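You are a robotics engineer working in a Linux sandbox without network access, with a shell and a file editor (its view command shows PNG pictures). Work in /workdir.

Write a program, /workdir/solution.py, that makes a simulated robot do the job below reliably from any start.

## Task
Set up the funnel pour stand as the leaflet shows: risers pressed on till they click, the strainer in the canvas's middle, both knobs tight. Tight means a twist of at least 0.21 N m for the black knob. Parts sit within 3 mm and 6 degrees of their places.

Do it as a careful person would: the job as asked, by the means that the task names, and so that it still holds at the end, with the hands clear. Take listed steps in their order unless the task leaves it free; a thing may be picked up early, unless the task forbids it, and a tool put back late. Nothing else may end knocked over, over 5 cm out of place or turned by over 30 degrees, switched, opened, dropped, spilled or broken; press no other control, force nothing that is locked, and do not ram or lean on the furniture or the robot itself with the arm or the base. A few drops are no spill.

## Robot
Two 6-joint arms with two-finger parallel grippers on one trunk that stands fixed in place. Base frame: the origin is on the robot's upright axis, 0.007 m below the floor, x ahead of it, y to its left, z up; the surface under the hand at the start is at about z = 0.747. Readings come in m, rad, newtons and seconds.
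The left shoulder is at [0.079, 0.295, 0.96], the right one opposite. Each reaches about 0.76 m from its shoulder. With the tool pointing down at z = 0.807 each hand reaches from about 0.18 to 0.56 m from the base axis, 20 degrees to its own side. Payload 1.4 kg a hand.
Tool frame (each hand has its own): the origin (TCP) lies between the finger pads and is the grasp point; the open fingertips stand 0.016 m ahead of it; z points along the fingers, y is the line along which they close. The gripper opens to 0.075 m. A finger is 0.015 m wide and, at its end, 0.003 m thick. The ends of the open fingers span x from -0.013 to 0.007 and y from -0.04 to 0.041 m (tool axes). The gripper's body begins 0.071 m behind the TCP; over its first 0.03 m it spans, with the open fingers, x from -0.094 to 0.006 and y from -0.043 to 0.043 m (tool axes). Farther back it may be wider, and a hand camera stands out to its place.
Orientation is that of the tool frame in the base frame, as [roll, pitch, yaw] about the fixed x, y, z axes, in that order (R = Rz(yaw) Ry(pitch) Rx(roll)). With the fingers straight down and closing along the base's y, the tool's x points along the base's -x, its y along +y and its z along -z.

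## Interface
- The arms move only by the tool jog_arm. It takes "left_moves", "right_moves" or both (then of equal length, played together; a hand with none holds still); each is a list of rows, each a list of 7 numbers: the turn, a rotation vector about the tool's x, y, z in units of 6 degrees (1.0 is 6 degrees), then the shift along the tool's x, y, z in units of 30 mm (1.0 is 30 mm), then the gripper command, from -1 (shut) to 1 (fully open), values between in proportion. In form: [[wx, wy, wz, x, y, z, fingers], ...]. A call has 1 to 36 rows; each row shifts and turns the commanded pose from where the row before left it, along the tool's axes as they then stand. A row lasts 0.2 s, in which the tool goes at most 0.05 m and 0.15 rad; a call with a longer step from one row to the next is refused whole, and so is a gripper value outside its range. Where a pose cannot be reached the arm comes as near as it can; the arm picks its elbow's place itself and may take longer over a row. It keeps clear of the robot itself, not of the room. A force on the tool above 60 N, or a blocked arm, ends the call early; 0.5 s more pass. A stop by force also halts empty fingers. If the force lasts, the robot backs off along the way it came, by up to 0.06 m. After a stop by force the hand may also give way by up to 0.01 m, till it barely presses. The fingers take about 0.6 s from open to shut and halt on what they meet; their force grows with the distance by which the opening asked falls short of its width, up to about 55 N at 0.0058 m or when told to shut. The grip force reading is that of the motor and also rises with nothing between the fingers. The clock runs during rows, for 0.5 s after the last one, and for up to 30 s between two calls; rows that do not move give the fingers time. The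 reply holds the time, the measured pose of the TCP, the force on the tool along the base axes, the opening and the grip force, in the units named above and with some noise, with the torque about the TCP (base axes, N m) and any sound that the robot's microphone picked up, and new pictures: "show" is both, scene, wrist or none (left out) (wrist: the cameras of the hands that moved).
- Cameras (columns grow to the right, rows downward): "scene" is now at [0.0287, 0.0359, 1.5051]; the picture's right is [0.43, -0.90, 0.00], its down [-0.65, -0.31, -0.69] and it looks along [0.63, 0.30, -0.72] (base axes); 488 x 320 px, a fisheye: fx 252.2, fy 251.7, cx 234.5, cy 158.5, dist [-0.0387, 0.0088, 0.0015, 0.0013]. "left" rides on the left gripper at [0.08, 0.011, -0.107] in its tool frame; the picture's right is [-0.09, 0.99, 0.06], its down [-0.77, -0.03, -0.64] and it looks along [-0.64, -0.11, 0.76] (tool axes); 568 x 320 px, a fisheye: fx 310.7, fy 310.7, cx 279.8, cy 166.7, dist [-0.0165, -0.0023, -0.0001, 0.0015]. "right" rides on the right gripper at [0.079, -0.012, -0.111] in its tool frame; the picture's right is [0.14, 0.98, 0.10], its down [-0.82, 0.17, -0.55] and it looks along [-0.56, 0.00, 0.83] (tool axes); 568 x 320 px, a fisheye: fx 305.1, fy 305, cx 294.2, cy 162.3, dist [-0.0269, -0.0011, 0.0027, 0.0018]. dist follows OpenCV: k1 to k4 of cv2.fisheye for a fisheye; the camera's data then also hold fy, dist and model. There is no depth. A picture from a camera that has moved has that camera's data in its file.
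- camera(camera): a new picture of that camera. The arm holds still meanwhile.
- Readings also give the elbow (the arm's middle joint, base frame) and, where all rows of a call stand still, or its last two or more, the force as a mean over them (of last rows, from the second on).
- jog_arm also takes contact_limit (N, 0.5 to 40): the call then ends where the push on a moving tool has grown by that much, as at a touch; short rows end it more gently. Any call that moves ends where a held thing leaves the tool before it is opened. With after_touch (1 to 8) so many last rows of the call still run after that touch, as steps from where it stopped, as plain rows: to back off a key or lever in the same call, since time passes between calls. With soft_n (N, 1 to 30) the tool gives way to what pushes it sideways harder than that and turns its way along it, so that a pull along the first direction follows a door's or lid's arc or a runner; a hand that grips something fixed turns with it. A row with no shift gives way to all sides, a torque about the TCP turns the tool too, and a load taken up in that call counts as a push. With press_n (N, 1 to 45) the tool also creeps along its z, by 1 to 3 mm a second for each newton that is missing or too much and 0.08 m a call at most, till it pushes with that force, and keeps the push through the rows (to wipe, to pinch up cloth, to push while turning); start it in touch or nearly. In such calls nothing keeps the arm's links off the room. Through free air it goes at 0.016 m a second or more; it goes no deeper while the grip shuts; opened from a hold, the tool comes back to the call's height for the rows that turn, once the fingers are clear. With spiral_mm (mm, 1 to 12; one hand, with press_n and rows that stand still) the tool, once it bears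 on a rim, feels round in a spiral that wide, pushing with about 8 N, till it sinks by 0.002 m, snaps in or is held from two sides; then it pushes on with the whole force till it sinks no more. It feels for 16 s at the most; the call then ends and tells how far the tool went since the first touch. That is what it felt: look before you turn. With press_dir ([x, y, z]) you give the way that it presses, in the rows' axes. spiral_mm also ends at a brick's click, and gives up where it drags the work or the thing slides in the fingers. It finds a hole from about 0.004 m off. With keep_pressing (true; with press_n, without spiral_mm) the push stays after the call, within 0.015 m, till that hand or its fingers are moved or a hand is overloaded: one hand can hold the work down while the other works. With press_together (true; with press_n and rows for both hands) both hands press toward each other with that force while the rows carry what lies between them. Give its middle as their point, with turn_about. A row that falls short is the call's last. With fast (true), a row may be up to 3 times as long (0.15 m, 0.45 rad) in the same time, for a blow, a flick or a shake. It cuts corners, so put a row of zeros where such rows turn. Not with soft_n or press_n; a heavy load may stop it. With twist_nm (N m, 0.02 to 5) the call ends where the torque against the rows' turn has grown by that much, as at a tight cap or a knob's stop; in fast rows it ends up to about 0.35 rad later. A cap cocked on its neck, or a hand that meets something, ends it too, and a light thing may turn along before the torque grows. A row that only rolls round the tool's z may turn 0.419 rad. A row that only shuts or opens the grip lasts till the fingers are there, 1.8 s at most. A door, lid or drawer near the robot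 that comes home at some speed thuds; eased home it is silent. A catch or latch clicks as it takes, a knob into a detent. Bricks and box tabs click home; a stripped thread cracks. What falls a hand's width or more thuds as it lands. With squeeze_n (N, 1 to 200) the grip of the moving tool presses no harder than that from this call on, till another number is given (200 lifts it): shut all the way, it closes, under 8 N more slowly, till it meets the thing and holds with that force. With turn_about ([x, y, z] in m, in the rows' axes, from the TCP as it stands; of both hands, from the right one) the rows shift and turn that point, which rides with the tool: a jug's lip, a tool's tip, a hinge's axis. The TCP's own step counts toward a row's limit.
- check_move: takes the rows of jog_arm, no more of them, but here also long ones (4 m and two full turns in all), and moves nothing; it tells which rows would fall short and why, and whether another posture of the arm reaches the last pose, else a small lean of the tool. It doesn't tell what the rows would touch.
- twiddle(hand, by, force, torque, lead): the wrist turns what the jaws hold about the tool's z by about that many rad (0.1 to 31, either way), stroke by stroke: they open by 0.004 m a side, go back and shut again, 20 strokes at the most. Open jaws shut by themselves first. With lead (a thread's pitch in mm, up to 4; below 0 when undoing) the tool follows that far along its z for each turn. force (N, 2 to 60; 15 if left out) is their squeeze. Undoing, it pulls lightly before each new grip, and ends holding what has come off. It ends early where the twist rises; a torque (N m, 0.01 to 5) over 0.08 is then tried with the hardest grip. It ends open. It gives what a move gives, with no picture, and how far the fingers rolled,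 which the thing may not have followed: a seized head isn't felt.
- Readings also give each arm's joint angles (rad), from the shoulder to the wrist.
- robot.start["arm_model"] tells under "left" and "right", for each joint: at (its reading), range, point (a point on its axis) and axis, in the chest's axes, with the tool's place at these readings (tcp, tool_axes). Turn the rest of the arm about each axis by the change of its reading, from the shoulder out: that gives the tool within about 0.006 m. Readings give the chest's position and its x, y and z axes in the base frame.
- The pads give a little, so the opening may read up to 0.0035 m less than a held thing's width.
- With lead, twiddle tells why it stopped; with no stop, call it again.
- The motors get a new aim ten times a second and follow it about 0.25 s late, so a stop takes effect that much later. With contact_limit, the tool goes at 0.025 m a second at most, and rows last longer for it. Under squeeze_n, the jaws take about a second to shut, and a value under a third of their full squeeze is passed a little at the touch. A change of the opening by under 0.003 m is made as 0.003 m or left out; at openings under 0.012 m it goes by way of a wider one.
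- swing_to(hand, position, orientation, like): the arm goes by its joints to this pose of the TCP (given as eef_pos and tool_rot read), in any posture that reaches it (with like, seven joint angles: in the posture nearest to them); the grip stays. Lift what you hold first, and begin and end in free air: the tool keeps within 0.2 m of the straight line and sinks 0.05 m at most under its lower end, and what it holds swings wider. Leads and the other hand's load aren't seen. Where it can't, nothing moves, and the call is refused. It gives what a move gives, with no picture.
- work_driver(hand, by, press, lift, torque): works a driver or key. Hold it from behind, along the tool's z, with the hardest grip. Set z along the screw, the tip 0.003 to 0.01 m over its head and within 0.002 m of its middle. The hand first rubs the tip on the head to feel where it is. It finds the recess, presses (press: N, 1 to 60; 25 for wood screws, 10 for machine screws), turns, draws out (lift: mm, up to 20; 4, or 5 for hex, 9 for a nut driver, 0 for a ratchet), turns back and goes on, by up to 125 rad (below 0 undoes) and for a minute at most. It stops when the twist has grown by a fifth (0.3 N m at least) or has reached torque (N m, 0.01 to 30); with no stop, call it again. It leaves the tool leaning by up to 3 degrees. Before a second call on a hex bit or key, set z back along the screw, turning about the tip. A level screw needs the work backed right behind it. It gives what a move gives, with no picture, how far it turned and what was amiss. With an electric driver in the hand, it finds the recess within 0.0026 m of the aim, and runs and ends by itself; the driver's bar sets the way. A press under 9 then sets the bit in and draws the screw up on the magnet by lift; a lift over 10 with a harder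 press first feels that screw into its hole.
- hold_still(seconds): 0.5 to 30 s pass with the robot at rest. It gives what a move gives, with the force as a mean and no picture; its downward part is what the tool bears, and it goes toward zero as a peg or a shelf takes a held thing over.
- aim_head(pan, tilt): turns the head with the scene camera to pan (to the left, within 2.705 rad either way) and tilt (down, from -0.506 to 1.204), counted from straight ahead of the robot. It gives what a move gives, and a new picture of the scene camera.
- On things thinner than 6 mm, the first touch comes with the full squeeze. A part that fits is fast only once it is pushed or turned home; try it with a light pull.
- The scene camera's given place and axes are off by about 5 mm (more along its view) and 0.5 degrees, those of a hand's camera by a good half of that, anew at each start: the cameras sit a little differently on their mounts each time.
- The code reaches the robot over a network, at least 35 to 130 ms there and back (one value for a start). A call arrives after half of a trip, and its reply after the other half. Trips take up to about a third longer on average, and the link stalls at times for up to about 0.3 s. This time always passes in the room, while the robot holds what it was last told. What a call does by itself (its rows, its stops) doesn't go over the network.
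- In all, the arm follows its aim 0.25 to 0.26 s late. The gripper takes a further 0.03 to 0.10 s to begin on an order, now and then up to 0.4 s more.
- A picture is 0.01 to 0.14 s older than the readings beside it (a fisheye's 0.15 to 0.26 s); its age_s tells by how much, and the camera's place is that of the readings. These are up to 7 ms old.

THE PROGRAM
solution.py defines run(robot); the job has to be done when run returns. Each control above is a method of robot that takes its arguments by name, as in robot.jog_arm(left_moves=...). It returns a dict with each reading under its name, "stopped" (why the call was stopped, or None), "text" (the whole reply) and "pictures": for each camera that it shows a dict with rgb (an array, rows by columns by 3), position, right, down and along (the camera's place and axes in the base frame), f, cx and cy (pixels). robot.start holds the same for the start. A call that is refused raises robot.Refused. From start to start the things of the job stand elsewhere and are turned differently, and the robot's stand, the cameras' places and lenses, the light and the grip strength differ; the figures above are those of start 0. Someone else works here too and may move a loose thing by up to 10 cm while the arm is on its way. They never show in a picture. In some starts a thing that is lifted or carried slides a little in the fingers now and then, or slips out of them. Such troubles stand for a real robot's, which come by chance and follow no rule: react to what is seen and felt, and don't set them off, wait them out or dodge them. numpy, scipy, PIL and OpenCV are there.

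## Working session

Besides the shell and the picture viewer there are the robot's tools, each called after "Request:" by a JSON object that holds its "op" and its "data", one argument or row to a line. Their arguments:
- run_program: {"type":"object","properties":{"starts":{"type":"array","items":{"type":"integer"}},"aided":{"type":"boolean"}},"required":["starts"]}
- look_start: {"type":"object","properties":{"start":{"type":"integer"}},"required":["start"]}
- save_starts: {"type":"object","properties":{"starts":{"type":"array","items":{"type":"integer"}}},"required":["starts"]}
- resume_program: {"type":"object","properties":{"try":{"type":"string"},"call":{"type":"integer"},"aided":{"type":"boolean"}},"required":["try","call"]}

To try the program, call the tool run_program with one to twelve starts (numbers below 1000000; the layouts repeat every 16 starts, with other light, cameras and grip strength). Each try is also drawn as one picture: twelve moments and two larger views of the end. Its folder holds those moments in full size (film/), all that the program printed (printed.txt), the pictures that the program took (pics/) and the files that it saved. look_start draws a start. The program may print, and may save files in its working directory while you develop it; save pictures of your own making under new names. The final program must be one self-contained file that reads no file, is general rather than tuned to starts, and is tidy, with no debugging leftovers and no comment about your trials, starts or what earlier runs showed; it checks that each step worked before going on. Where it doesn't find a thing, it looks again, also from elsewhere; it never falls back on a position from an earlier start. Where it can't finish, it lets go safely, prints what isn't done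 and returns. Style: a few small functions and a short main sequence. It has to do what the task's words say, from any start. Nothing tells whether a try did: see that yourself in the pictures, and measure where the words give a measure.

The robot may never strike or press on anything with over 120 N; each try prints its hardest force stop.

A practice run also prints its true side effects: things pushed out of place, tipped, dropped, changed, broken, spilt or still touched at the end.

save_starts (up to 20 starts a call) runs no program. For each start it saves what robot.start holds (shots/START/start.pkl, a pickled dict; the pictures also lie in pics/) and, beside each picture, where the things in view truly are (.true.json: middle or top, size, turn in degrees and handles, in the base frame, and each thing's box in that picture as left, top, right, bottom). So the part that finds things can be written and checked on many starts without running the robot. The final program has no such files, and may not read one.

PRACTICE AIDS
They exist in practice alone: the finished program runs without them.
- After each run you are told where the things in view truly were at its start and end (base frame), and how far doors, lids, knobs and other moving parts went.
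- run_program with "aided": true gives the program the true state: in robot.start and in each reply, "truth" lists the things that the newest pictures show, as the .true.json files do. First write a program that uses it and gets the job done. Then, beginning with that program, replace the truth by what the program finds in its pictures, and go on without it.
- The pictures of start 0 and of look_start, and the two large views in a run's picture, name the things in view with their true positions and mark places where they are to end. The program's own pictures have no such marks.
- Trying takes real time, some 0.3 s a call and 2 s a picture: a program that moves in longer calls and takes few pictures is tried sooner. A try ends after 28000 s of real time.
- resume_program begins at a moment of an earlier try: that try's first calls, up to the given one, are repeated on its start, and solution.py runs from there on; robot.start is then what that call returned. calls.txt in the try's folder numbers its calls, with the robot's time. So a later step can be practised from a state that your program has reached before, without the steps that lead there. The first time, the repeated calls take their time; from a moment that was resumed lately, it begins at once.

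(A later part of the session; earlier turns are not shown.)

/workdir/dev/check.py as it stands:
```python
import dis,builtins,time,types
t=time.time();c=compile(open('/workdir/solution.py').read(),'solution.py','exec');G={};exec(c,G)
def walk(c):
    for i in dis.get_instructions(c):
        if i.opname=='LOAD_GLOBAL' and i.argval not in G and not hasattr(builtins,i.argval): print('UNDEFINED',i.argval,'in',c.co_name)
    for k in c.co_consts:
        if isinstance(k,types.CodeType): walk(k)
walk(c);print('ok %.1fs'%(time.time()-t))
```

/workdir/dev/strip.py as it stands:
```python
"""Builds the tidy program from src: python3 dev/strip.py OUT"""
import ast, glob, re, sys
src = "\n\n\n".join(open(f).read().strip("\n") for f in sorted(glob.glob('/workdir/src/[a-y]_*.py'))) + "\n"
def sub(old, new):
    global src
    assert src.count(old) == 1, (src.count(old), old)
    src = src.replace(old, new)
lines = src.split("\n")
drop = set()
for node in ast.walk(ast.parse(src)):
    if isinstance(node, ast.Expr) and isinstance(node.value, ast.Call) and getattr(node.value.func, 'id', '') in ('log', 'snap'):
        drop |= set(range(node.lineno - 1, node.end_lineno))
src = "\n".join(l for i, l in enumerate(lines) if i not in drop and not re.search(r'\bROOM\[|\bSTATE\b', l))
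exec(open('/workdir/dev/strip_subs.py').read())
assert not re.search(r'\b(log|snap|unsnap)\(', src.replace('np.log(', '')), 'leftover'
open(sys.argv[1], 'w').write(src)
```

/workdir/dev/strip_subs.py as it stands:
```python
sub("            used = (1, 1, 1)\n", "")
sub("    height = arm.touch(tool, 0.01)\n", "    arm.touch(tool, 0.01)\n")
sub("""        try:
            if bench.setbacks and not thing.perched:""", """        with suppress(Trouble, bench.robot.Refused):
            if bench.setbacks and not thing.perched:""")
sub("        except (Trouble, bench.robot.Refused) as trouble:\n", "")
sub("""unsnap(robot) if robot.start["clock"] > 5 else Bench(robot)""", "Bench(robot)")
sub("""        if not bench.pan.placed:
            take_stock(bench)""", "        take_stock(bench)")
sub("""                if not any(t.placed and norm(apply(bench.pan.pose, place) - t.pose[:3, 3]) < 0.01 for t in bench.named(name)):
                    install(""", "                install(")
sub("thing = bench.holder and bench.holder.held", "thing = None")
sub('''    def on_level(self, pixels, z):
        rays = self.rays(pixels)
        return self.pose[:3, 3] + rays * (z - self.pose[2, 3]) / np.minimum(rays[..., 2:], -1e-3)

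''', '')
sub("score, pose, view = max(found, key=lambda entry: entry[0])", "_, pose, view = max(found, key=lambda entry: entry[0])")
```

Request:
{"op": "run_program", "data": {
  "starts": [124,125,126,127,128,129,130,131,132,133,134,135],
  "aided": true
}}

```text
start 124: the program ran to its end; ended at 3089 s after 1704 calls; force stops 0; side effects: none; picture: runs/072_start124/film.png
truly, at the start (base frame, m): drip pan middle [0.555, -0.07, 0.765], turned -90.0 degrees; primed canvas middle [0.568, 0.187, 0.793], turned 110.0 degrees; pink strainer middle [0.723, -0.341, 0.76], turned -39.0 degrees; square post middle [0.401, 0.225, 0.758], turned 85.0 degrees; square post middle [0.463, 0.251, 0.758], turned 97.0 degrees; oak bridge middle [0.389, -0.007, 0.767], turned -98.0 degrees; purple funnel middle [0.498, -0.511, 0.781], turned 8.0 degrees; white funnel middle [0.307, -0.472, 0.781], turned 80.0 degrees; teal funnel middle [0.308, -0.154, 0.781], turned 167.0 degrees; yellow riser middle [0.311, -0.222, 0.763], turned -10.0 degrees; yellow riser middle [0.378, -0.285, 0.763], turned -85.0 degrees; yellow riser middle [0.474, -0.365, 0.763], turned -48.0 degrees; yellow riser middle [0.64, -0.519, 0.763], turned -57.0 degrees; black knob middle [0.466, -0.281, 0.756], turned -63.0 degrees; black knob middle [0.311, -0.371, 0.756], turned 144.0 degrees; wooden trestle middle [0.407, -0.005, 0.755], turned -86.0 degrees
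truly, at the end (base frame, m): drip pan middle [0.555, -0.07, 0.765], turned -90.0 degrees; primed canvas middle [0.556, -0.07, 0.795], turned 90.0 degrees; pink strainer middle [0.556, -0.07, 0.816], turned -36.0 degrees; square post middle [0.556, 0.056, 0.827], turned -92.0 degrees; square post middle [0.556, -0.195, 0.827], turned 88.0 degrees; oak bridge middle [0.556, -0.07, 0.886], turned -90.0 degrees; purple funnel middle [0.557, -0.014, 0.896], turned 65.0 degrees; white funnel middle [0.557, -0.069, 0.896], turned -44.0 degrees; teal funnel middle [0.557, -0.126, 0.896], turned -31.0 degrees; black knob middle [0.557, -0.195, 0.899], turned 0.0 degrees; black knob middle [0.558, 0.056, 0.899], turned 82.0 degrees
The stand is set up.

start 125: the program ran to its end; ended at 2774 s after 1594 calls; force stops 0; side effects: none; picture: runs/072_start125/film.png
truly, at the start (base frame, m): drip pan middle [0.454, 0.026, 0.753], turned 90.0 degrees; primed canvas middle [0.447, 0.299, 0.781], turned 157.0 degrees; pink strainer middle [0.417, -0.364, 0.748], turned -3.0 degrees; square post middle [0.235, 0.307, 0.746], turned 90.0 degrees; square post middle [0.324, 0.354, 0.746], turned 51.0 degrees; oak bridge middle [0.282, 0.082, 0.755], turned 82.0 degrees; purple funnel middle [0.234, -0.371, 0.769], turned -70.0 degrees; white funnel middle [0.282, -0.45, 0.769], turned -6.0 degrees; teal funnel middle [0.588, -0.267, 0.769], turned 159.0 degrees; yellow riser middle [0.381, -0.259, 0.751], turned 99.0 degrees; yellow riser middle [0.231, -0.295, 0.751], turned 11.0 degrees; yellow riser middle [0.605, -0.168, 0.751], turned -114.0 degrees; yellow riser middle [0.249, -0.199, 0.751], turned 29.0 degrees; black knob middle [0.287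, -0.364, 0.744], turned -8.0 degrees; black knob middle [0.296, -0.178, 0.744], turned 123.0 degrees; funnel stand middle [0.5, -0.261, 0.754], turned -82.0 degrees
truly, at the end (base frame, m): drip pan middle [0.454, 0.026, 0.753], turned 90.0 degrees; primed canvas middle [0.454, 0.025, 0.782], turned 89.0 degrees; pink strainer middle [0.454, 0.027, 0.803], turned -149.0 degrees; square post middle [0.453, -0.099, 0.815], turned 87.0 degrees; square post middle [0.455, 0.151, 0.815], turned -93.0 degrees; oak bridge middle [0.454, 0.026, 0.874], turned 90.0 degrees; purple funnel middle [0.454, -0.03, 0.884], turned 6.0 degrees; white funnel middle [0.453, 0.027, 0.884], turned -15.0 degrees; teal funnel middle [0.454, 0.083, 0.884], turned -139.0 degrees; black knob middle [0.453, -0.099, 0.887], turned 162.0 degrees; black knob middle [0.455, 0.151, 0.887], turned -95.0 degrees; white box lid flap middle [0.369, 0.835, 0.737], turned to 0.0 degrees (shut 90.0, open 0.0)
truly, parts that move: white box lid flap turns from 90 (shut) to 0 (open) degrees: 0 at the start, 0 to 0 on the way, 0 at the end
The stand is set up.

start 126: the program ran to its end; ended at 2809 s after 1508 calls; force stops 0; side effects: none; picture: runs/072_start126/film.png
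truly, at the start (base frame, m): drip pan middle [0.458, 0.031, 0.751], turned 76.0 degrees; primed canvas middle [0.51, 0.323, 0.779], turned 79.0 degrees; pink strainer middle [0.395, -0.275, 0.746], turned -174.0 degrees; square post middle [0.284, 0.239, 0.744], turned 70.0 degrees; square post middle [0.392, 0.333, 0.744], turned 83.0 degrees; oak bridge middle [0.281, -0.003, 0.753], turned 99.0 degrees; purple funnel middle [0.636, -0.226, 0.767], turned 1.0 degrees; white funnel middle [0.523, -0.379, 0.767], turned -164.0 degrees; teal funnel middle [0.383, -0.184, 0.767], turned -177.0 degrees; yellow riser middle [0.237, -0.297, 0.749], turned -103.0 degrees; yellow riser middle [0.267, -0.408, 0.749], turned -25.0 degrees; yellow riser middle [0.213, -0.203, 0.749], turned 113.0 degrees; yellow riser middle [0.348, -0.378, 0.749], turned -20.0 degrees; black knob middle [0.213, -0.345, 0.742], turned 131.0 degrees; black knob middle [0.585, -0.33, 0.742], turned -145.0 degrees; wooden trestle middle [0.274, -0.018, 0.741], turned -83.0 degrees
truly, at the end (base frame, m): drip pan middle [0.458, 0.031, 0.751], turned 76.0 degrees; primed canvas middle [0.458, 0.03, 0.78], turned -14.0 degrees; pink strainer middle [0.457, 0.03, 0.801], turned -145.0 degrees; square post middle [0.428, -0.091, 0.812], turned -15.0 degrees; square post middle [0.488, 0.152, 0.812], turned -106.0 degrees; oak bridge middle [0.458, 0.031, 0.872], turned 76.0 degrees; purple funnel middle [0.445, -0.023, 0.882], turned 77.0 degrees; white funnel middle [0.458, 0.031, 0.882], turned -116.0 degrees; teal funnel middle [0.472, 0.085, 0.882], turned 75.0 degrees; black knob middle [0.488, 0.152, 0.885], turned 85.0 degrees; black knob middle [0.428, -0.091, 0.885], turned -19.0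 degrees
The stand is set up.

start 127: the program ran to its end; ended at 2849 s after 1589 calls; force stops 0; side effects: none; picture: runs/072_start127/film.png
truly, at the start (base frame, m): drip pan middle [0.47, 0.082, 0.76], turned -97.0 degrees; primed canvas middle [0.441, 0.348, 0.788], turned -98.0 degrees; pink strainer middle [0.633, -0.049, 0.756], turned -64.0 degrees; square post middle [0.259, 0.31, 0.753], turned 86.0 degrees; square post middle [0.305, 0.296, 0.753], turned 95.0 degrees; oak bridge middle [0.296, 0.061, 0.762], turned 83.0 degrees; purple funnel middle [0.607, -0.219, 0.776], turned -94.0 degrees; white funnel middle [0.498, -0.13, 0.776], turned -71.0 degrees; teal funnel middle [0.555, -0.403, 0.776], turned -118.0 degrees; yellow riser middle [0.433, -0.154, 0.758], turned -157.0 degrees; yellow riser middle [0.27, -0.382, 0.758], turned -130.0 degrees; yellow riser middle [0.645, -0.334, 0.758], turned 93.0 degrees; yellow riser middle [0.442, -0.335, 0.758], turned -156.0 degrees; black knob middle [0.355, -0.256, 0.751], turned -59.0 degrees; black knob middle [0.36, -0.327, 0.751], turned -3.0 degrees; wooden trestle middle [0.282, 0.061, 0.75], turned -90.0 degrees
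truly, at the end (base frame, m): drip pan middle [0.47, 0.082, 0.76], turned -97.0 degrees; primed canvas middle [0.47, 0.083, 0.79], turned 173.0 degrees; pink strainer middle [0.469, 0.084, 0.811], turned -41.0 degrees; square post middle [0.454, -0.042, 0.822], turned -99.0 degrees; square post middle [0.486, 0.206, 0.822], turned -100.0 degrees; oak bridge middle [0.47, 0.081, 0.881], turned 83.0 degrees; purple funnel middle [0.477, 0.136, 0.891], turned -46.0 degrees; white funnel middle [0.471, 0.082, 0.891], turned -64.0 degrees; teal funnel middle [0.464, 0.027, 0.891], turned 70.0 degrees; black knob middle [0.454, -0.042, 0.894], turned 15.0 degrees; black knob middle [0.486, 0.206, 0.894], turned -29.0 degrees; wooden rest middle [0.439, 0.324, 0.768], turned -42.0 degrees; white box lid flap middle [0.314, 0.832, 0.744], turned to 0.0 degrees (shut 90.0, open 0.0)
truly, parts that move: white box lid flap turns from 90 (shut) to 0 (open) degrees: 0 at the start, 0 to 0 on the way, 0 at the end
The stand is set up.

start 128: the program ran to its end; ended at 3091 s after 1721 calls; force stops 0; side effects: none; picture: runs/072_start128/film.png
truly, at the start (base frame, m): drip pan middle [0.502, 0.194, 0.764], turned -89.0 degrees; primed canvas middle [0.49, 0.463, 0.792], turned 92.0 degrees; pink strainer middle [0.385, -0.297, 0.759], turned 6.0 degrees; square post middle [0.297, 0.467, 0.757], turned 98.0 degrees; square post middle [0.368, 0.439, 0.757], turned 109.0 degrees; oak bridge middle [0.304, 0.207, 0.766], turned 100.0 degrees; purple funnel middle [0.641, -0.045, 0.78], turned 94.0 degrees; white funnel middle [0.32, -0.197, 0.78], turned -167.0 degrees; teal funnel middle [0.494, -0.074, 0.761], turned 159.0 degrees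; yellow riser middle [0.426, -0.023, 0.762], turned 141.0 degrees; yellow riser middle [0.395, -0.203, 0.762], turned 76.0 degrees; yellow riser middle [0.287, -0.062, 0.762], turned -94.0 degrees; yellow riser middle [0.486, -0.21, 0.762], turned -49.0 degrees; black knob middle [0.3, 0.02, 0.755], turned -145.0 degrees; black knob middle [0.346, -0.016, 0.755], turned 168.0 degrees; wooden trestle middle [0.304, 0.207, 0.754], turned -90.0 degrees
truly, at the end (base frame, m): drip pan middle [0.502, 0.194, 0.764], turned -89.0 degrees; primed canvas middle [0.503, 0.194, 0.793], turned 1.0 degrees; pink strainer middle [0.502, 0.195, 0.814], turned -37.0 degrees; square post middle [0.503, 0.069, 0.825], turned -91.0 degrees; square post middle [0.5, 0.318, 0.825], turned 90.0 degrees; oak bridge middle [0.502, 0.194, 0.885], turned -89.0 degrees; purple funnel middle [0.502, 0.25, 0.895], turned 137.0 degrees; white funnel middle [0.503, 0.193, 0.895], turned 15.0 degrees; teal funnel middle [0.503, 0.137, 0.895], turned 33.0 degrees; black knob middle [0.5, 0.318, 0.898], turned 100.0 degrees; black knob middle [0.503, 0.069, 0.898], turned -79.0 degrees; wooden rest middle [0.476, 0.447, 0.772], turned -88.0 degrees; wooden trestle middle [0.304, 0.207, 0.754], turned -90.0 degrees
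The stand is set up.

start 129: the program ran to its end; ended at 2607 s after 1425 calls; force stops 0; side effects: none; picture: runs/072_start129/film.png
truly, at the start (base frame, m): drip pan middle [0.449, -0.011, 0.755], turned -84.0 degrees; primed canvas middle [0.558, 0.295, 0.783], turned -59.0 degrees; pink strainer middle [0.336, -0.405, 0.75], turned -5.0 degrees; square post middle [0.231, 0.208, 0.748], turned 91.0 degrees; square post middle [0.433, 0.294, 0.748], turned 85.0 degrees; oak bridge middle [0.292, 0.024, 0.757], turned 94.0 degrees; purple funnel middle [0.457, -0.293, 0.771], turned 121.0 degrees; white funnel middle [0.362, -0.317, 0.771], turned -126.0 degrees; teal funnel middle [0.279, -0.271, 0.771], turned -99.0 degrees; yellow riser middle [0.674, -0.313, 0.753], turned 117.0 degrees; yellow riser middle [0.378, -0.241, 0.753], turned 19.0 degrees; yellow riser middle [0.615, -0.202, 0.753], turned 173.0 degrees; yellow riser middle [0.321, -0.166, 0.753], turned -106.0 degrees; black knob middle [0.279, -0.438, 0.746], turned -90.0 degrees; black knob middle [0.468, -0.424, 0.746], turned -11.0 degrees; wooden trestle middle [0.292, 0.024, 0.745], turned -86.0 degrees
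truly, at the end (base frame, m): drip pan middle [0.453, -0.012, 0.755], turned -84.0 degrees; primed canvas middle [0.454, -0.011, 0.785], turned -84.0 degrees; pink strainer middle [0.453, -0.01, 0.806], turned -144.0 degrees; square post middle [0.44, 0.113, 0.817], turned -86.0 degrees; square post middle [0.466, -0.136, 0.817], turned 94.0 degrees; oak bridge middle [0.453, -0.011, 0.876], turned 96.0 degrees; purple funnel middle [0.448, 0.045, 0.886], turned -1.0 degrees; white funnel middle [0.453, -0.011, 0.886], turned -23.0 degrees; teal funnel middle [0.46, -0.066, 0.886], turned 109.0 degrees; black knob middle [0.441, 0.113, 0.889], turned 173.0 degrees; black knob middle [0.466, -0.136, 0.889], turned 126.0 degrees; white box lid flap middle [0.331, 0.804, 0.739], turned to 0.0 degrees (shut 90.0, open 0.0)
truly, parts that move: white box lid flap turns from 90 (shut) to 0 (open) degrees: 0 at the start, 0 to 0 on the way, 0 at the end
The stand is set up.

start 130: the program ran to its end; ended at 3873 s after 2207 calls; force stops 0; side effects: none; picture: runs/072_start130/film.png
truly, at the start (base frame, m): drip pan middle [0.591, 0.04, 0.766], turned 88.0 degrees; primed canvas middle [0.595, 0.316, 0.794], turned 83.0 degrees; pink strainer middle [0.535, -0.452, 0.762], turned 41.0 degrees; square post middle [0.399, 0.198, 0.759], turned 81.0 degrees; square post middle [0.538, 0.314, 0.759], turned 81.0 degrees; oak bridge middle [0.416, -0.071, 0.768], turned 76.0 degrees; purple funnel middle [0.41, -0.302, 0.782], turned 19.0 degrees; white funnel middle [0.723, -0.313, 0.782], turned -8.0 degrees; teal funnel middle [0.341, -0.282, 0.782], turned -96.0 degrees; yellow riser middle [0.504, -0.305, 0.764], turned 62.0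 degrees; yellow riser middle [0.7, -0.214, 0.764], turned -128.0 degrees; yellow riser middle [0.499, -0.378, 0.764], turned -177.0 degrees; yellow riser middle [0.405, -0.43, 0.764], turned -156.0 degrees; black knob middle [0.518, -0.212, 0.757], turned -149.0 degrees; black knob middle [0.325, -0.182, 0.757], turned -24.0 degrees; wooden trestle middle [0.43, -0.064, 0.756], turned -96.0 degrees
truly, at the end (base frame, m): drip pan middle [0.593, 0.04, 0.766], turned 88.0 degrees; primed canvas middle [0.594, 0.041, 0.796], turned 88.0 degrees; pink strainer middle [0.595, 0.041, 0.817], turned 28.0 degrees; square post middle [0.598, 0.165, 0.828], turned -4.0 degrees; square post middle [0.589, -0.084, 0.828], turned 86.0 degrees; oak bridge middle [0.593, 0.04, 0.887], turned 88.0 degrees; purple funnel middle [0.59, -0.017, 0.897], turned 43.0 degrees; white funnel middle [0.594, 0.04, 0.897], turned 25.0 degrees; teal funnel middle [0.596, 0.096, 0.897], turned -70.0 degrees; black knob middle [0.589, -0.084, 0.9], turned -15.0 degrees; black knob middle [0.599, 0.165, 0.9], turned 124.0 degrees
truly, parts that move: white box lid flap turns from 90 (shut) to 0 (open) degrees: 0 at the start, 0 to 0 on the way, 0 at the end
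The stand is set up.

start 131: the program ran to its end; ended at 2998 s after 1665 calls; force stops 0; side effects: none; picture: runs/072_start131/film.png
truly, at the start (base frame, m): drip pan middle [0.42, 0.065, 0.758], turned -91.0 degrees; primed canvas middle [0.39, 0.366, 0.786], turned 74.0 degrees; pink strainer middle [0.332, -0.188, 0.753], turned 27.0 degrees; square post middle [0.276, 0.373, 0.751], turned 85.0 degrees; square post middle [0.326, 0.339, 0.751], turned 93.0 degrees; oak bridge middle [0.27, 0.049, 0.76], turned 90.0 degrees; purple funnel middle [0.353, -0.327, 0.774], turned 63.0 degrees; white funnel middle [0.387, -0.216, 0.755], turned 118.0 degrees; teal funnel middle [0.287, -0.41, 0.774], turned -154.0 degrees; yellow riser middle [0.264, -0.163, 0.756], turned 139.0 degrees; yellow riser middle [0.547, -0.182, 0.756], turned -159.0 degrees; yellow riser middle [0.264, -0.326, 0.756], turned -143.0 degrees; yellow riser middle [0.439, -0.393, 0.756], turned -80.0 degrees; black knob middle [0.238, -0.245, 0.749], turned 111.0 degrees; black knob middle [0.6, -0.343, 0.749], turned 137.0 degrees; wooden trestle middle [0.27, 0.049, 0.748], turned -90.0 degrees
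truly, at the end (base frame, m): drip pan middle [0.42, 0.064, 0.758], turned -91.0 degrees; primed canvas middle [0.419, 0.064, 0.787], turned 0.0 degrees; pink strainer middle [0.42, 0.064, 0.808], turned -137.0 degrees; square post middle [0.422, 0.189, 0.819], turned -94.0 degrees; square post middle [0.417, -0.061, 0.819], turned 88.0 degrees; oak bridge middle [0.419, 0.064, 0.879], turned 89.0 degrees; purple funnel middle [0.419, 0.121, 0.889], turned -35.0 degrees; white funnel middle [0.419, 0.065, 0.889], turned 60.0 degrees; teal funnel middle [0.418, 0.009, 0.889], turned -88.0 degrees; black knob middle [0.422, 0.189, 0.892], turned 168.0 degrees; black knob middle [0.417, -0.061, 0.892], turned -10.0 degrees; wooden rest middle [0.394, 0.358, 0.766], turned -105.0 degrees; white box lid flap middle [0.344, 0.86, 0.742], turned to 0.0 degrees (shut 90.0, open 0.0)
truly, parts that move: white box lid flap turns from 90 (shut) to 0 (open) degrees: 0 at the start, 0 to 0 on the way, 0 at the end
The stand is set up.

start 132: the program ran to its end; ended at 3011 s after 1709 calls; force stops 0; side effects: none; picture: runs/072_start132/film.png
truly, at the start (base frame, m): drip pan middle [0.543, -0.017, 0.75], turned 83.0 degrees; primed canvas middle [0.704, 0.252, 0.778], turned -161.0 degrees; pink strainer middle [0.307, -0.466, 0.746], turned -124.0 degrees; square post middle [0.363, 0.271, 0.743], turned 63.0 degrees; square post middle [0.486, 0.334, 0.743], turned 70.0 degrees; oak bridge middle [0.376, -0.089, 0.752], turned -78.0 degrees; purple funnel middle [0.624, -0.238, 0.766], turned -16.0 degrees; white funnel middle [0.467, -0.29, 0.766], turned 77.0 degrees; teal funnel middle [0.694, -0.446, 0.766], turned -32.0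 degrees; yellow riser middle [0.34, -0.362, 0.748], turned -14.0 degrees; yellow riser middle [0.375, -0.471, 0.748], turned 127.0 degrees; yellow riser middle [0.649, -0.344, 0.748], turned -115.0 degrees; yellow riser middle [0.363, -0.271, 0.748], turned -116.0 degrees; black knob middle [0.457, -0.21, 0.741], turned 65.0 degrees; black knob middle [0.42, -0.352, 0.741], turned 145.0 degrees; wooden trestle middle [0.373, -0.072, 0.74], turned -85.0 degrees
truly, at the end (base frame, m): drip pan middle [0.543, -0.017, 0.75], turned 83.0 degrees; primed canvas middle [0.542, -0.016, 0.78], turned 172.0 degrees; pink strainer middle [0.542, -0.015, 0.801], turned 82.0 degrees; square post middle [0.527, -0.141, 0.812], turned 81.0 degrees; square post middle [0.559, 0.107, 0.812], turned -10.0 degrees; oak bridge middle [0.543, -0.017, 0.871], turned -97.0 degrees; purple funnel middle [0.535, -0.072, 0.881], turned -124.0 degrees; white funnel middle [0.542, -0.017, 0.881], turned 90.0 degrees; teal funnel middle [0.549, 0.039, 0.881], turned 23.0 degrees; black knob middle [0.527, -0.141, 0.884], turned -90.0 degrees; black knob middle [0.559, 0.107, 0.884], turned 153.0 degrees
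The stand is set up.

start 133: the program ran to its end; ended at 3024 s after 1704 calls; force stops 0; side effects: none; picture: runs/072_start133/film.png
truly, at the start (base frame, m): drip pan middle [0.45, 0.048, 0.752], turned -83.0 degrees; primed canvas middle [0.511, 0.386, 0.78], turned 164.0 degrees; pink strainer middle [0.346, -0.363, 0.748], turned -39.0 degrees; square post middle [0.224, 0.36, 0.745], turned 76.0 degrees; square post middle [0.348, 0.323, 0.745], turned 47.0 degrees; oak bridge middle [0.276, 0.05, 0.754], turned 94.0 degrees; purple funnel middle [0.252, -0.397, 0.768], turned -138.0 degrees; white funnel middle [0.224, -0.216, 0.768], turned 18.0 degrees; teal funnel middle [0.581, -0.231, 0.768], turned 170.0 degrees; yellow riser middle [0.332, -0.298, 0.75], turned 49.0 degrees; yellow riser middle [0.204, -0.013, 0.75], turned 64.0 degrees; yellow riser middle [0.203, -0.306, 0.75], turned -150.0 degrees; yellow riser middle [0.331, -0.167, 0.75], turned 153.0 degrees; black knob middle [0.257, -0.141, 0.743], turned -47.0 degrees; black knob middle [0.193, -0.105, 0.743], turned 54.0 degrees; wooden trestle middle [0.273, 0.068, 0.742], turned -91.0 degrees
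truly, at the end (base frame, m): drip pan middle [0.45, 0.048, 0.752], turned -83.0 degrees; primed canvas middle [0.451, 0.048, 0.782], turned 97.0 degrees; pink strainer middle [0.451, 0.049, 0.803], turned 167.0 degrees; square post middle [0.435, 0.173, 0.814], turned -85.0 degrees; square post middle [0.465, -0.076, 0.814], turned 94.0 degrees; oak bridge middle [0.451, 0.048, 0.873], turned 97.0 degrees; purple funnel middle [0.444, 0.103, 0.883], turned 125.0 degrees; white funnel middle [0.451, 0.048, 0.883], turned -24.0 degrees; teal funnel middle [0.457, -0.007, 0.883], turned -170.0 degrees; black knob middle [0.465, -0.076, 0.886], turned 170.0 degrees; black knob middle [0.435, 0.173, 0.886], turned 13.0 degrees; wooden rest middle [0.499, 0.38, 0.76], turned -105.0 degrees; white box lid flap middle [0.334, 0.86, 0.736], turned to 0.0 degrees (shut 90.0, open 0.0)
truly, parts that move: white box lid flap turns from 90 (shut) to 0 (open) degrees: 0 at the start, 0 to 0 on the way, 0 at the end
The stand is set up.

start 134: the program ran to its end; ended at 3198 s after 1829 calls; force stops 0; side effects: none; picture: runs/072_start134/film.png
truly, at the start (base frame, m): drip pan middle [0.497, 0.251, 0.755], turned -73.0 degrees; primed canvas middle [0.429, 0.474, 0.783], turned 162.0 degrees; pink strainer middle [0.337, 0.159, 0.751], turned 151.0 degrees; square post middle [0.255, 0.431, 0.748], turned 124.0 degrees; square post middle [0.327, 0.46, 0.748], turned 106.0 degrees; oak bridge middle [0.242, 0.217, 0.757], turned 96.0 degrees; purple funnel middle [0.432, -0.133, 0.771], turned 145.0 degrees; white funnel middle [0.303, -0.143, 0.771], turned 90.0 degrees; teal funnel middle [0.319, 0.26, 0.771], turned -114.0 degrees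; yellow riser middle [0.499, -0.251, 0.753], turned -39.0 degrees; yellow riser middle [0.269, 0.014, 0.753], turned -21.0 degrees; yellow riser middle [0.345, -0.058, 0.753], turned 179.0 degrees; yellow riser middle [0.645, -0.116, 0.753], turned 125.0 degrees; black knob middle [0.346, -0.214, 0.746], turned 57.0 degrees; black knob middle [0.627, -0.218, 0.746], turned 22.0 degrees; wooden trestle middle [0.23, 0.219, 0.745], turned -82.0 degrees
truly, at the end (base frame, m): drip pan middle [0.497, 0.251, 0.755], turned -73.0 degrees; primed canvas middle [0.498, 0.252, 0.785], turned 108.0 degrees; pink strainer middle [0.498, 0.251, 0.806], turned 144.0 degrees; square post middle [0.461, 0.371, 0.817], turned -75.0 degrees; square post middle [0.534, 0.132, 0.817], turned 15.0 degrees; oak bridge middle [0.498, 0.252, 0.876], turned 107.0 degrees; purple funnel middle [0.481, 0.306, 0.886], turned 142.0 degrees; white funnel middle [0.498, 0.252, 0.886], turned -73.0 degrees; teal funnel middle [0.515, 0.198, 0.886], turned -39.0 degrees; black knob middle [0.534, 0.132, 0.889], turned 31.0 degrees; black knob middle [0.461, 0.371, 0.889], turned -116.0 degrees; wooden rest middle [0.418, 0.477, 0.763], turned -89.0 degrees; wooden trestle middle [0.23, 0.219, 0.745], turned -82.0 degrees
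The stand is set up.

start 135: the program ran to its end; ended at 3672 s after 2035 calls; force stops 0; side effects: none; picture: runs/072_start135/film.png
truly, at the start (base frame, m): drip pan middle [0.558, -0.061, 0.757], turned -79.0 degrees; primed canvas middle [0.666, 0.205, 0.785], turned 89.0 degrees; pink strainer middle [0.35, -0.337, 0.753], turned -108.0 degrees; square post middle [0.418, 0.196, 0.75], turned 93.0 degrees; square post middle [0.531, 0.243, 0.75], turned 71.0 degrees; oak bridge middle [0.373, -0.093, 0.759], turned 96.0 degrees; purple funnel middle [0.516, -0.508, 0.773], turned -156.0 degrees; white funnel middle [0.726, -0.514, 0.773], turned 167.0 degrees; teal funnel middle [0.513, -0.421, 0.773], turned 135.0 degrees; yellow riser middle [0.485, -0.35, 0.755], turned 63.0 degrees; yellow riser middle [0.418, -0.521, 0.755], turned -104.0 degrees; yellow riser middle [0.69, -0.257, 0.755], turned 108.0 degrees; yellow riser middle [0.44, -0.25, 0.755], turned -90.0 degrees; black knob middle [0.762, -0.432, 0.748], turned -148.0 degrees; black knob middle [0.426, -0.336, 0.748], turned -18.0 degrees; wooden trestle middle [0.365, -0.104, 0.747], turned -95.0 degrees
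truly, at the end (base frame, m): drip pan middle [0.558, -0.061, 0.757], turned -79.0 degrees; primed canvas middle [0.559, -0.061, 0.787], turned 101.0 degrees; pink strainer middle [0.559, -0.062, 0.808], turned 147.0 degrees; square post middle [0.581, -0.183, 0.819], turned 8.0 degrees; square post middle [0.535, 0.062, 0.819], turned -82.0 degrees; oak bridge middle [0.557, -0.06, 0.878], turned 101.0 degrees; purple funnel middle [0.546, -0.005, 0.888], turned -171.0 degrees; white funnel middle [0.558, -0.059, 0.888], turned -100.0 degrees; teal funnel middle [0.568, -0.114, 0.888], turned -60.0 degrees; black knob middle [0.535, 0.062, 0.891], turned -116.0 degrees; black knob middle [0.581, -0.183, 0.891], turned 58.0 degrees
The stand is set up.
```

```bash
cd /workdir && python3 dev/fin.py 072 | cut -c1-260; grep -H SETBACK runs/072*/log.txt | sed 's/runs.072_start//; s/.log.txt//' | cut -c1-140; cat dev/fin.py
```

```text
072_start124 can 0.0,1.0 | str 0.0,1.0 | bri 0.0,1.0 | sta -2.0,2.0 | tig 0.0,-1.0 | tig -1.0,1.0 | pur 0.0,2.0 | whi -1.0,2.0 | tea 0.0,2.0
072_start125 can -1.0,0.0 | str 1.0,0.0 | bri 0.0,0.0 | sta 1.0,1.0 | tig 0.0,1.0 | tig 1.0,-0.0 | pur 0.0,-1.0 | whi 1.0,2.0 | tea 1.0,0.0
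072_start126 can -1.0,-0.2 | str -1.2,0.7 | bri 0.2,-1.0 | sta 1.8,-0.3 | tig -0.1,1.8 | tig 0.4,1.4 | pur 0.5,-0.4 | whi 0.2,-1.0 | tea -0.2,-0.5
072_start127 can -1.0,-0.1 | str -0.9,-1.1 | bri 0.0,0.0 | sta -1.0,0.6 | tig 0.1,-1.8 | tig 0.1,-0.2 | pur 1.4,1.4 | whi -0.1,1.0 | tea -0.7,0.7
072_start128 can 0.0,1.0 | str -1.0,0.0 | bri 0.0,0.0 | sta -1.0,-0.2 | tig 0.0,-0.8 | tig 0.0,-1.2 | pur 0.0,1.0 | whi 1.0,1.0 | tea 1.0,0.0
072_start129 can -0.9,1.1 | str -2.0,0.2 | bri 0.1,1.0 | sta -3.6,-2.7 | tig -0.6,1.1 | tig 0.6,-1.1 | pur -0.3,-0.1 | whi -1.0,0.1 | tea -1.6,1.3
072_start130 can 1.0,-1.0 | str 1.0,-1.0 | bri 0.0,0.0 | sta 0.1,0.4 | tig -0.1,0.6 | tig 0.0,1.4 | pur 0.0,-2.0 | whi 1.0,0.0 | tea 0.1,-1.0
072_start131 can 0.0,-1.0 | str 0.0,0.0 | bri -1.0,-0.0 | sta -2.0,-1.2 | tig 0.0,-0.8 | tig 0.0,0.8 | pur -1.0,-2.0 | whi -1.0,-1.0 | tea -1.0,-1.0
072_start132 can 0.9,1.1 | str 1.9,1.2 | bri 0.0,0.0 | sta -1.1,0.1 | tig -0.3,2.8 | tig 0.0,-0.8 | pur 0.4,1.2 | whi 0.0,0.0 | tea 0.3,0.9
072_start133 can 0.1,1.0 | str -0.9,1.1 | bri 0.0,0.0 | sta -0.2,-1.2 | tig -2.0,-0.5 | tig -0.1,-0.2 | pur 0.7,0.7 | whi 0.1,1.0 | tea -0.6,0.2
072_start134 can 0.3,1.0 | str 0.3,1.0 | bri -0.7,1.2 | sta -0.7,-0.4 | tig -0.6,-0.3 | tig -1.3,0.9 | pur -1.0,1.7 | whi -1.3,2.5 | tea -0.1,1.7
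072_start135 can 0.2,1.0 | str 1.2,0.8 | bri -1.0,0.2 | sta 0.1,-0.9 | tig -1.1,1.1 | tig 0.1,-0.9 | pur -1.1,-0.1 | whi -2.0,0.4 | tea -2.1,-0.3
124: 533.1 #264 SETBACK riser the riser isn't where it was seen
127: 996.9 #523 SETBACK strainer the hand doesn't get to the strainer
130:1214.7 #639 SETBACK canvas the fingers missed the canvas
130:1762.1 #948 SETBACK post stopped in row 7 (left hand): the held thing left the tool; the commanded pose is now the measured one
135:1523.1 #838 SETBACK bridge stopped in row 6 (right hand): the held thing left the tool; the commanded pose is now the measured one
135:3405.1 #1889 SETBACK white funnel the white funnel isn't where it was seen
import glob,re,sys
for d in sorted(glob.glob('/workdir/runs/%s_start*'%sys.argv[1])):
    o=[]
    for l in open(d+'/log.txt'):
        m=re.search(r'(DONE [a-z]+|tight|started) .*TRUE \[ *(\S+) +(\S+) +([\d.]+) *\] tilt (\d+)',l)
        if m and 'riser' not in l and 'post' not in l and 'DONE knob' not in l:
            x,y,z=map(float,m.groups()[1:4]);x-=min((0,56,-56,125,-125),key=lambda s:abs(s-x))
            o.append('%s %.1f,%.1f'%(m.group(1).split()[-1][:3],x,y))
    if len(o)>7: print(d[14:],' | '.join(o))
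```

```bash
cd /workdir && cp -r src /tmp/src_bak12 && python3 dev/strip.py solution.py && python3 dev/check.py && cp solution.py /tmp/final_v2.py && diff /tmp/final_v1.py solution.py | cut -c1-200; grep -nE "log\(|STATE|ROOM|snap\(|open\(|pickle|truth|rel\(" solution.py | cut -c1-160; python3 -m pyflakes solution.py 2>&1 | head; head -30 solution.py
```

```text
ok 1.6s
388c388
<     for rest in kind.rests:
---
>     for rest, odds in zip(kind.rests, (1, 0.88, 0.82)):
390d389
<         odds = 1.0 if rest is kind.rests[0] else 0.88
547,548c546,547
<              [lying(90, 15, 19.5), UPRIGHT], np.concatenate([grips([(0, 0, 18)], np.arange(-135, 136, 7.5), 7),
<                                                    shift(19.5 * MM * Z) @ spin(X, [-np.pi / 2, np.pi / 2]) @ shift(-8 * MM * Z)]))
---
>              [lying(90, 15, 19.5), UPRIGHT, lying(141, 17.6, 19.5)],
>              np.concatenate([grips([(0, 0, 18)], np.arange(-135, 136, 7.5), 7), shift(19.5 * MM * Z) @ spin(X, [-np.pi / 2, np.pi / 2]) @ shift(-8 * MM * Z)]))
576c575
< RISER.steady, FUNNEL.steady, BRIDGE.steady, CANVAS.steady = RISER.rests, FUNNEL.rests[1:2], [], []
---
> RISER.steady, FUNNEL.steady, BRIDGE.steady, CANVAS.steady = RISER.rests[:2], FUNNEL.rests[1:2], [], []
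748c747
<         """The cost and the stops of a way to joint angles that keeps well clear of everything; shyness is of the other arm."""
---
>         """The cost and the stops of a way to joint angles that keeps clear of everything, and the load over the table; shyness is of the other arm."""
762a762
>                 risk += bench.exposure(balls[0][:, -len(load):].mean(axis=1)[:-1]) if self.held else 0
916a917,922
>     def exposure(self, points):
>         """A cost for carrying a part to points high over the table, or outside the part of it that is known."""
>         sides = ConvexHull(self.top).equations
>         outside = (points[:, :2] @ sides[:, :2].T + sides[:, 2] - 0.02).max(axis=1, initial=0)
>         return 3 * outside + 0.5 * np.maximum(points[:, 2] - self.table - 0.2, 0)
> 
1486c1492
<     """The hand can't lie flat so low. It hooks the far side behind the risers' nubs, sinks with a loose grip and draws the fingers off."""
---
>     """The hand can't lie flat so low. It hooks the far side behind the risers' nubs, sinks with an ever looser grip and draws the fingers off."""
1490c1496
<     def ease(goal, pace):
---
>     def ease(goal, pace, wider=0.0):
1492a1499,1500
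>                 if wider:
>                     arm.grip(arm.width + wider, 3)
1499c1507
<     start, (hooked, free) = arm.tool, (over(arm, tilted(last, pull) @ prised(dip - last), -0.003) for pull in (0.01, 0.045))
---
>     start, (hooked, drawn, free) = arm.tool, (over(arm, tilted(last, pull) @ prised(dip - last), -0.003) for pull in (0.01, 0.02, 0.05))
1502c1510
<     for _ in range(4):
---
>     for _ in range(3):
1504,1509c1512,1514
<             ease(shift(gap(hooked, arm.tool)[:3] * [0.7, 0.7, 0]) @ hooked, 0.005)
<     for _ in range(2):
<         ease(free, 0.01)
<     if arm.width > 0.008:
<         arm.grip(0, CANVAS.squeeze)
<         raise Trouble("the canvas doesn't leave the fingers")
---
>             ease(hooked, 0.005, 3 * MM)
>     ease(drawn, 0.005)
>     ease(free, 0.005, 4 * MM)
1728a1734,1740
> def choose(bench, name, troublesome):
>     """The handiest loose part of that name. One that has given trouble is found again and, if there is another, left for later."""
>     if troublesome:
>         locate(bench, troublesome)
>     return min((t for t in bench.named(name) if not t.placed), key=lambda t: (t is troublesome, awkwardness(bench, t)))
> 
> 
1736,1737c1748,1749
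<             if not (bench.holder or thing and thing.perched):
<                 thing = min((t for t in bench.named(name) if not t.placed), key=lambda t: awkwardness(bench, t))
---
>             if not (bench.setbacks % 3 or bench.holder or thing and thing.perched):
>                 thing = choose(bench, name, thing)
218:    r, g, b = np.moveaxis(np.log(rgb + 12), -1, 0)
597:BERTH, HEADROOM = 0.035, 0.1  # where it can, the hand keeps so far from what tips easily, and so high over the table
760:                    (bench.obstacles(self.held), 0.05), (other, 0.09), (bench.wobbly(self.held, target), 0.07), ([], HEADROOM, bench.table)))
763:                cost = 0.02 * (up + down) + (risk + shyness * (1 - apart / 0.09) ** 3 + 0.15 * (1 - height / HEADROOM)).sum()
845:        cost = cost[best] + self.effort(shift(-0.02 * Z) @ tools[best], OPEN, None, HEADROOM - BERTH - 0.02) / 2 + strain(q[best]) / 2
1590:                      key=lambda part: cost[part].max() - 4 * np.log(part.stop - part.start))]
python3.13: No module named pyflakes
"""Sets up the funnel pour stand: risers, canvas, strainer, posts, bridge, knobs and funnels, in the leaflet's order.

Things are found by fitting their outlines to the pictures. Each part is picked by sight, passed over the table where
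it needs another hold, lined up with its seat under both hands' cameras, felt in and checked. STEPS and run come last."""
import itertools
from contextlib import suppress
from functools import partial

import cv2
import numpy as np
from scipy.ndimage import maximum_filter
from scipy.optimize import least_squares
from scipy.spatial import ConvexHull
from scipy.spatial.transform import Rotation

cv2.setNumThreads(1)
MM, DEG = 0.001, np.pi / 180
X, Y, Z = np.eye(3)
norm, inv = np.linalg.norm, np.linalg.inv


# ---------------------------------------------------------------- poses

def unit(v):
    return v / np.maximum(norm(v, axis=-1, keepdims=True), 1e-12)


def shift(*offset):
    T = np.eye(4)
    T[:3, 3] = np.ravel(offset)
```

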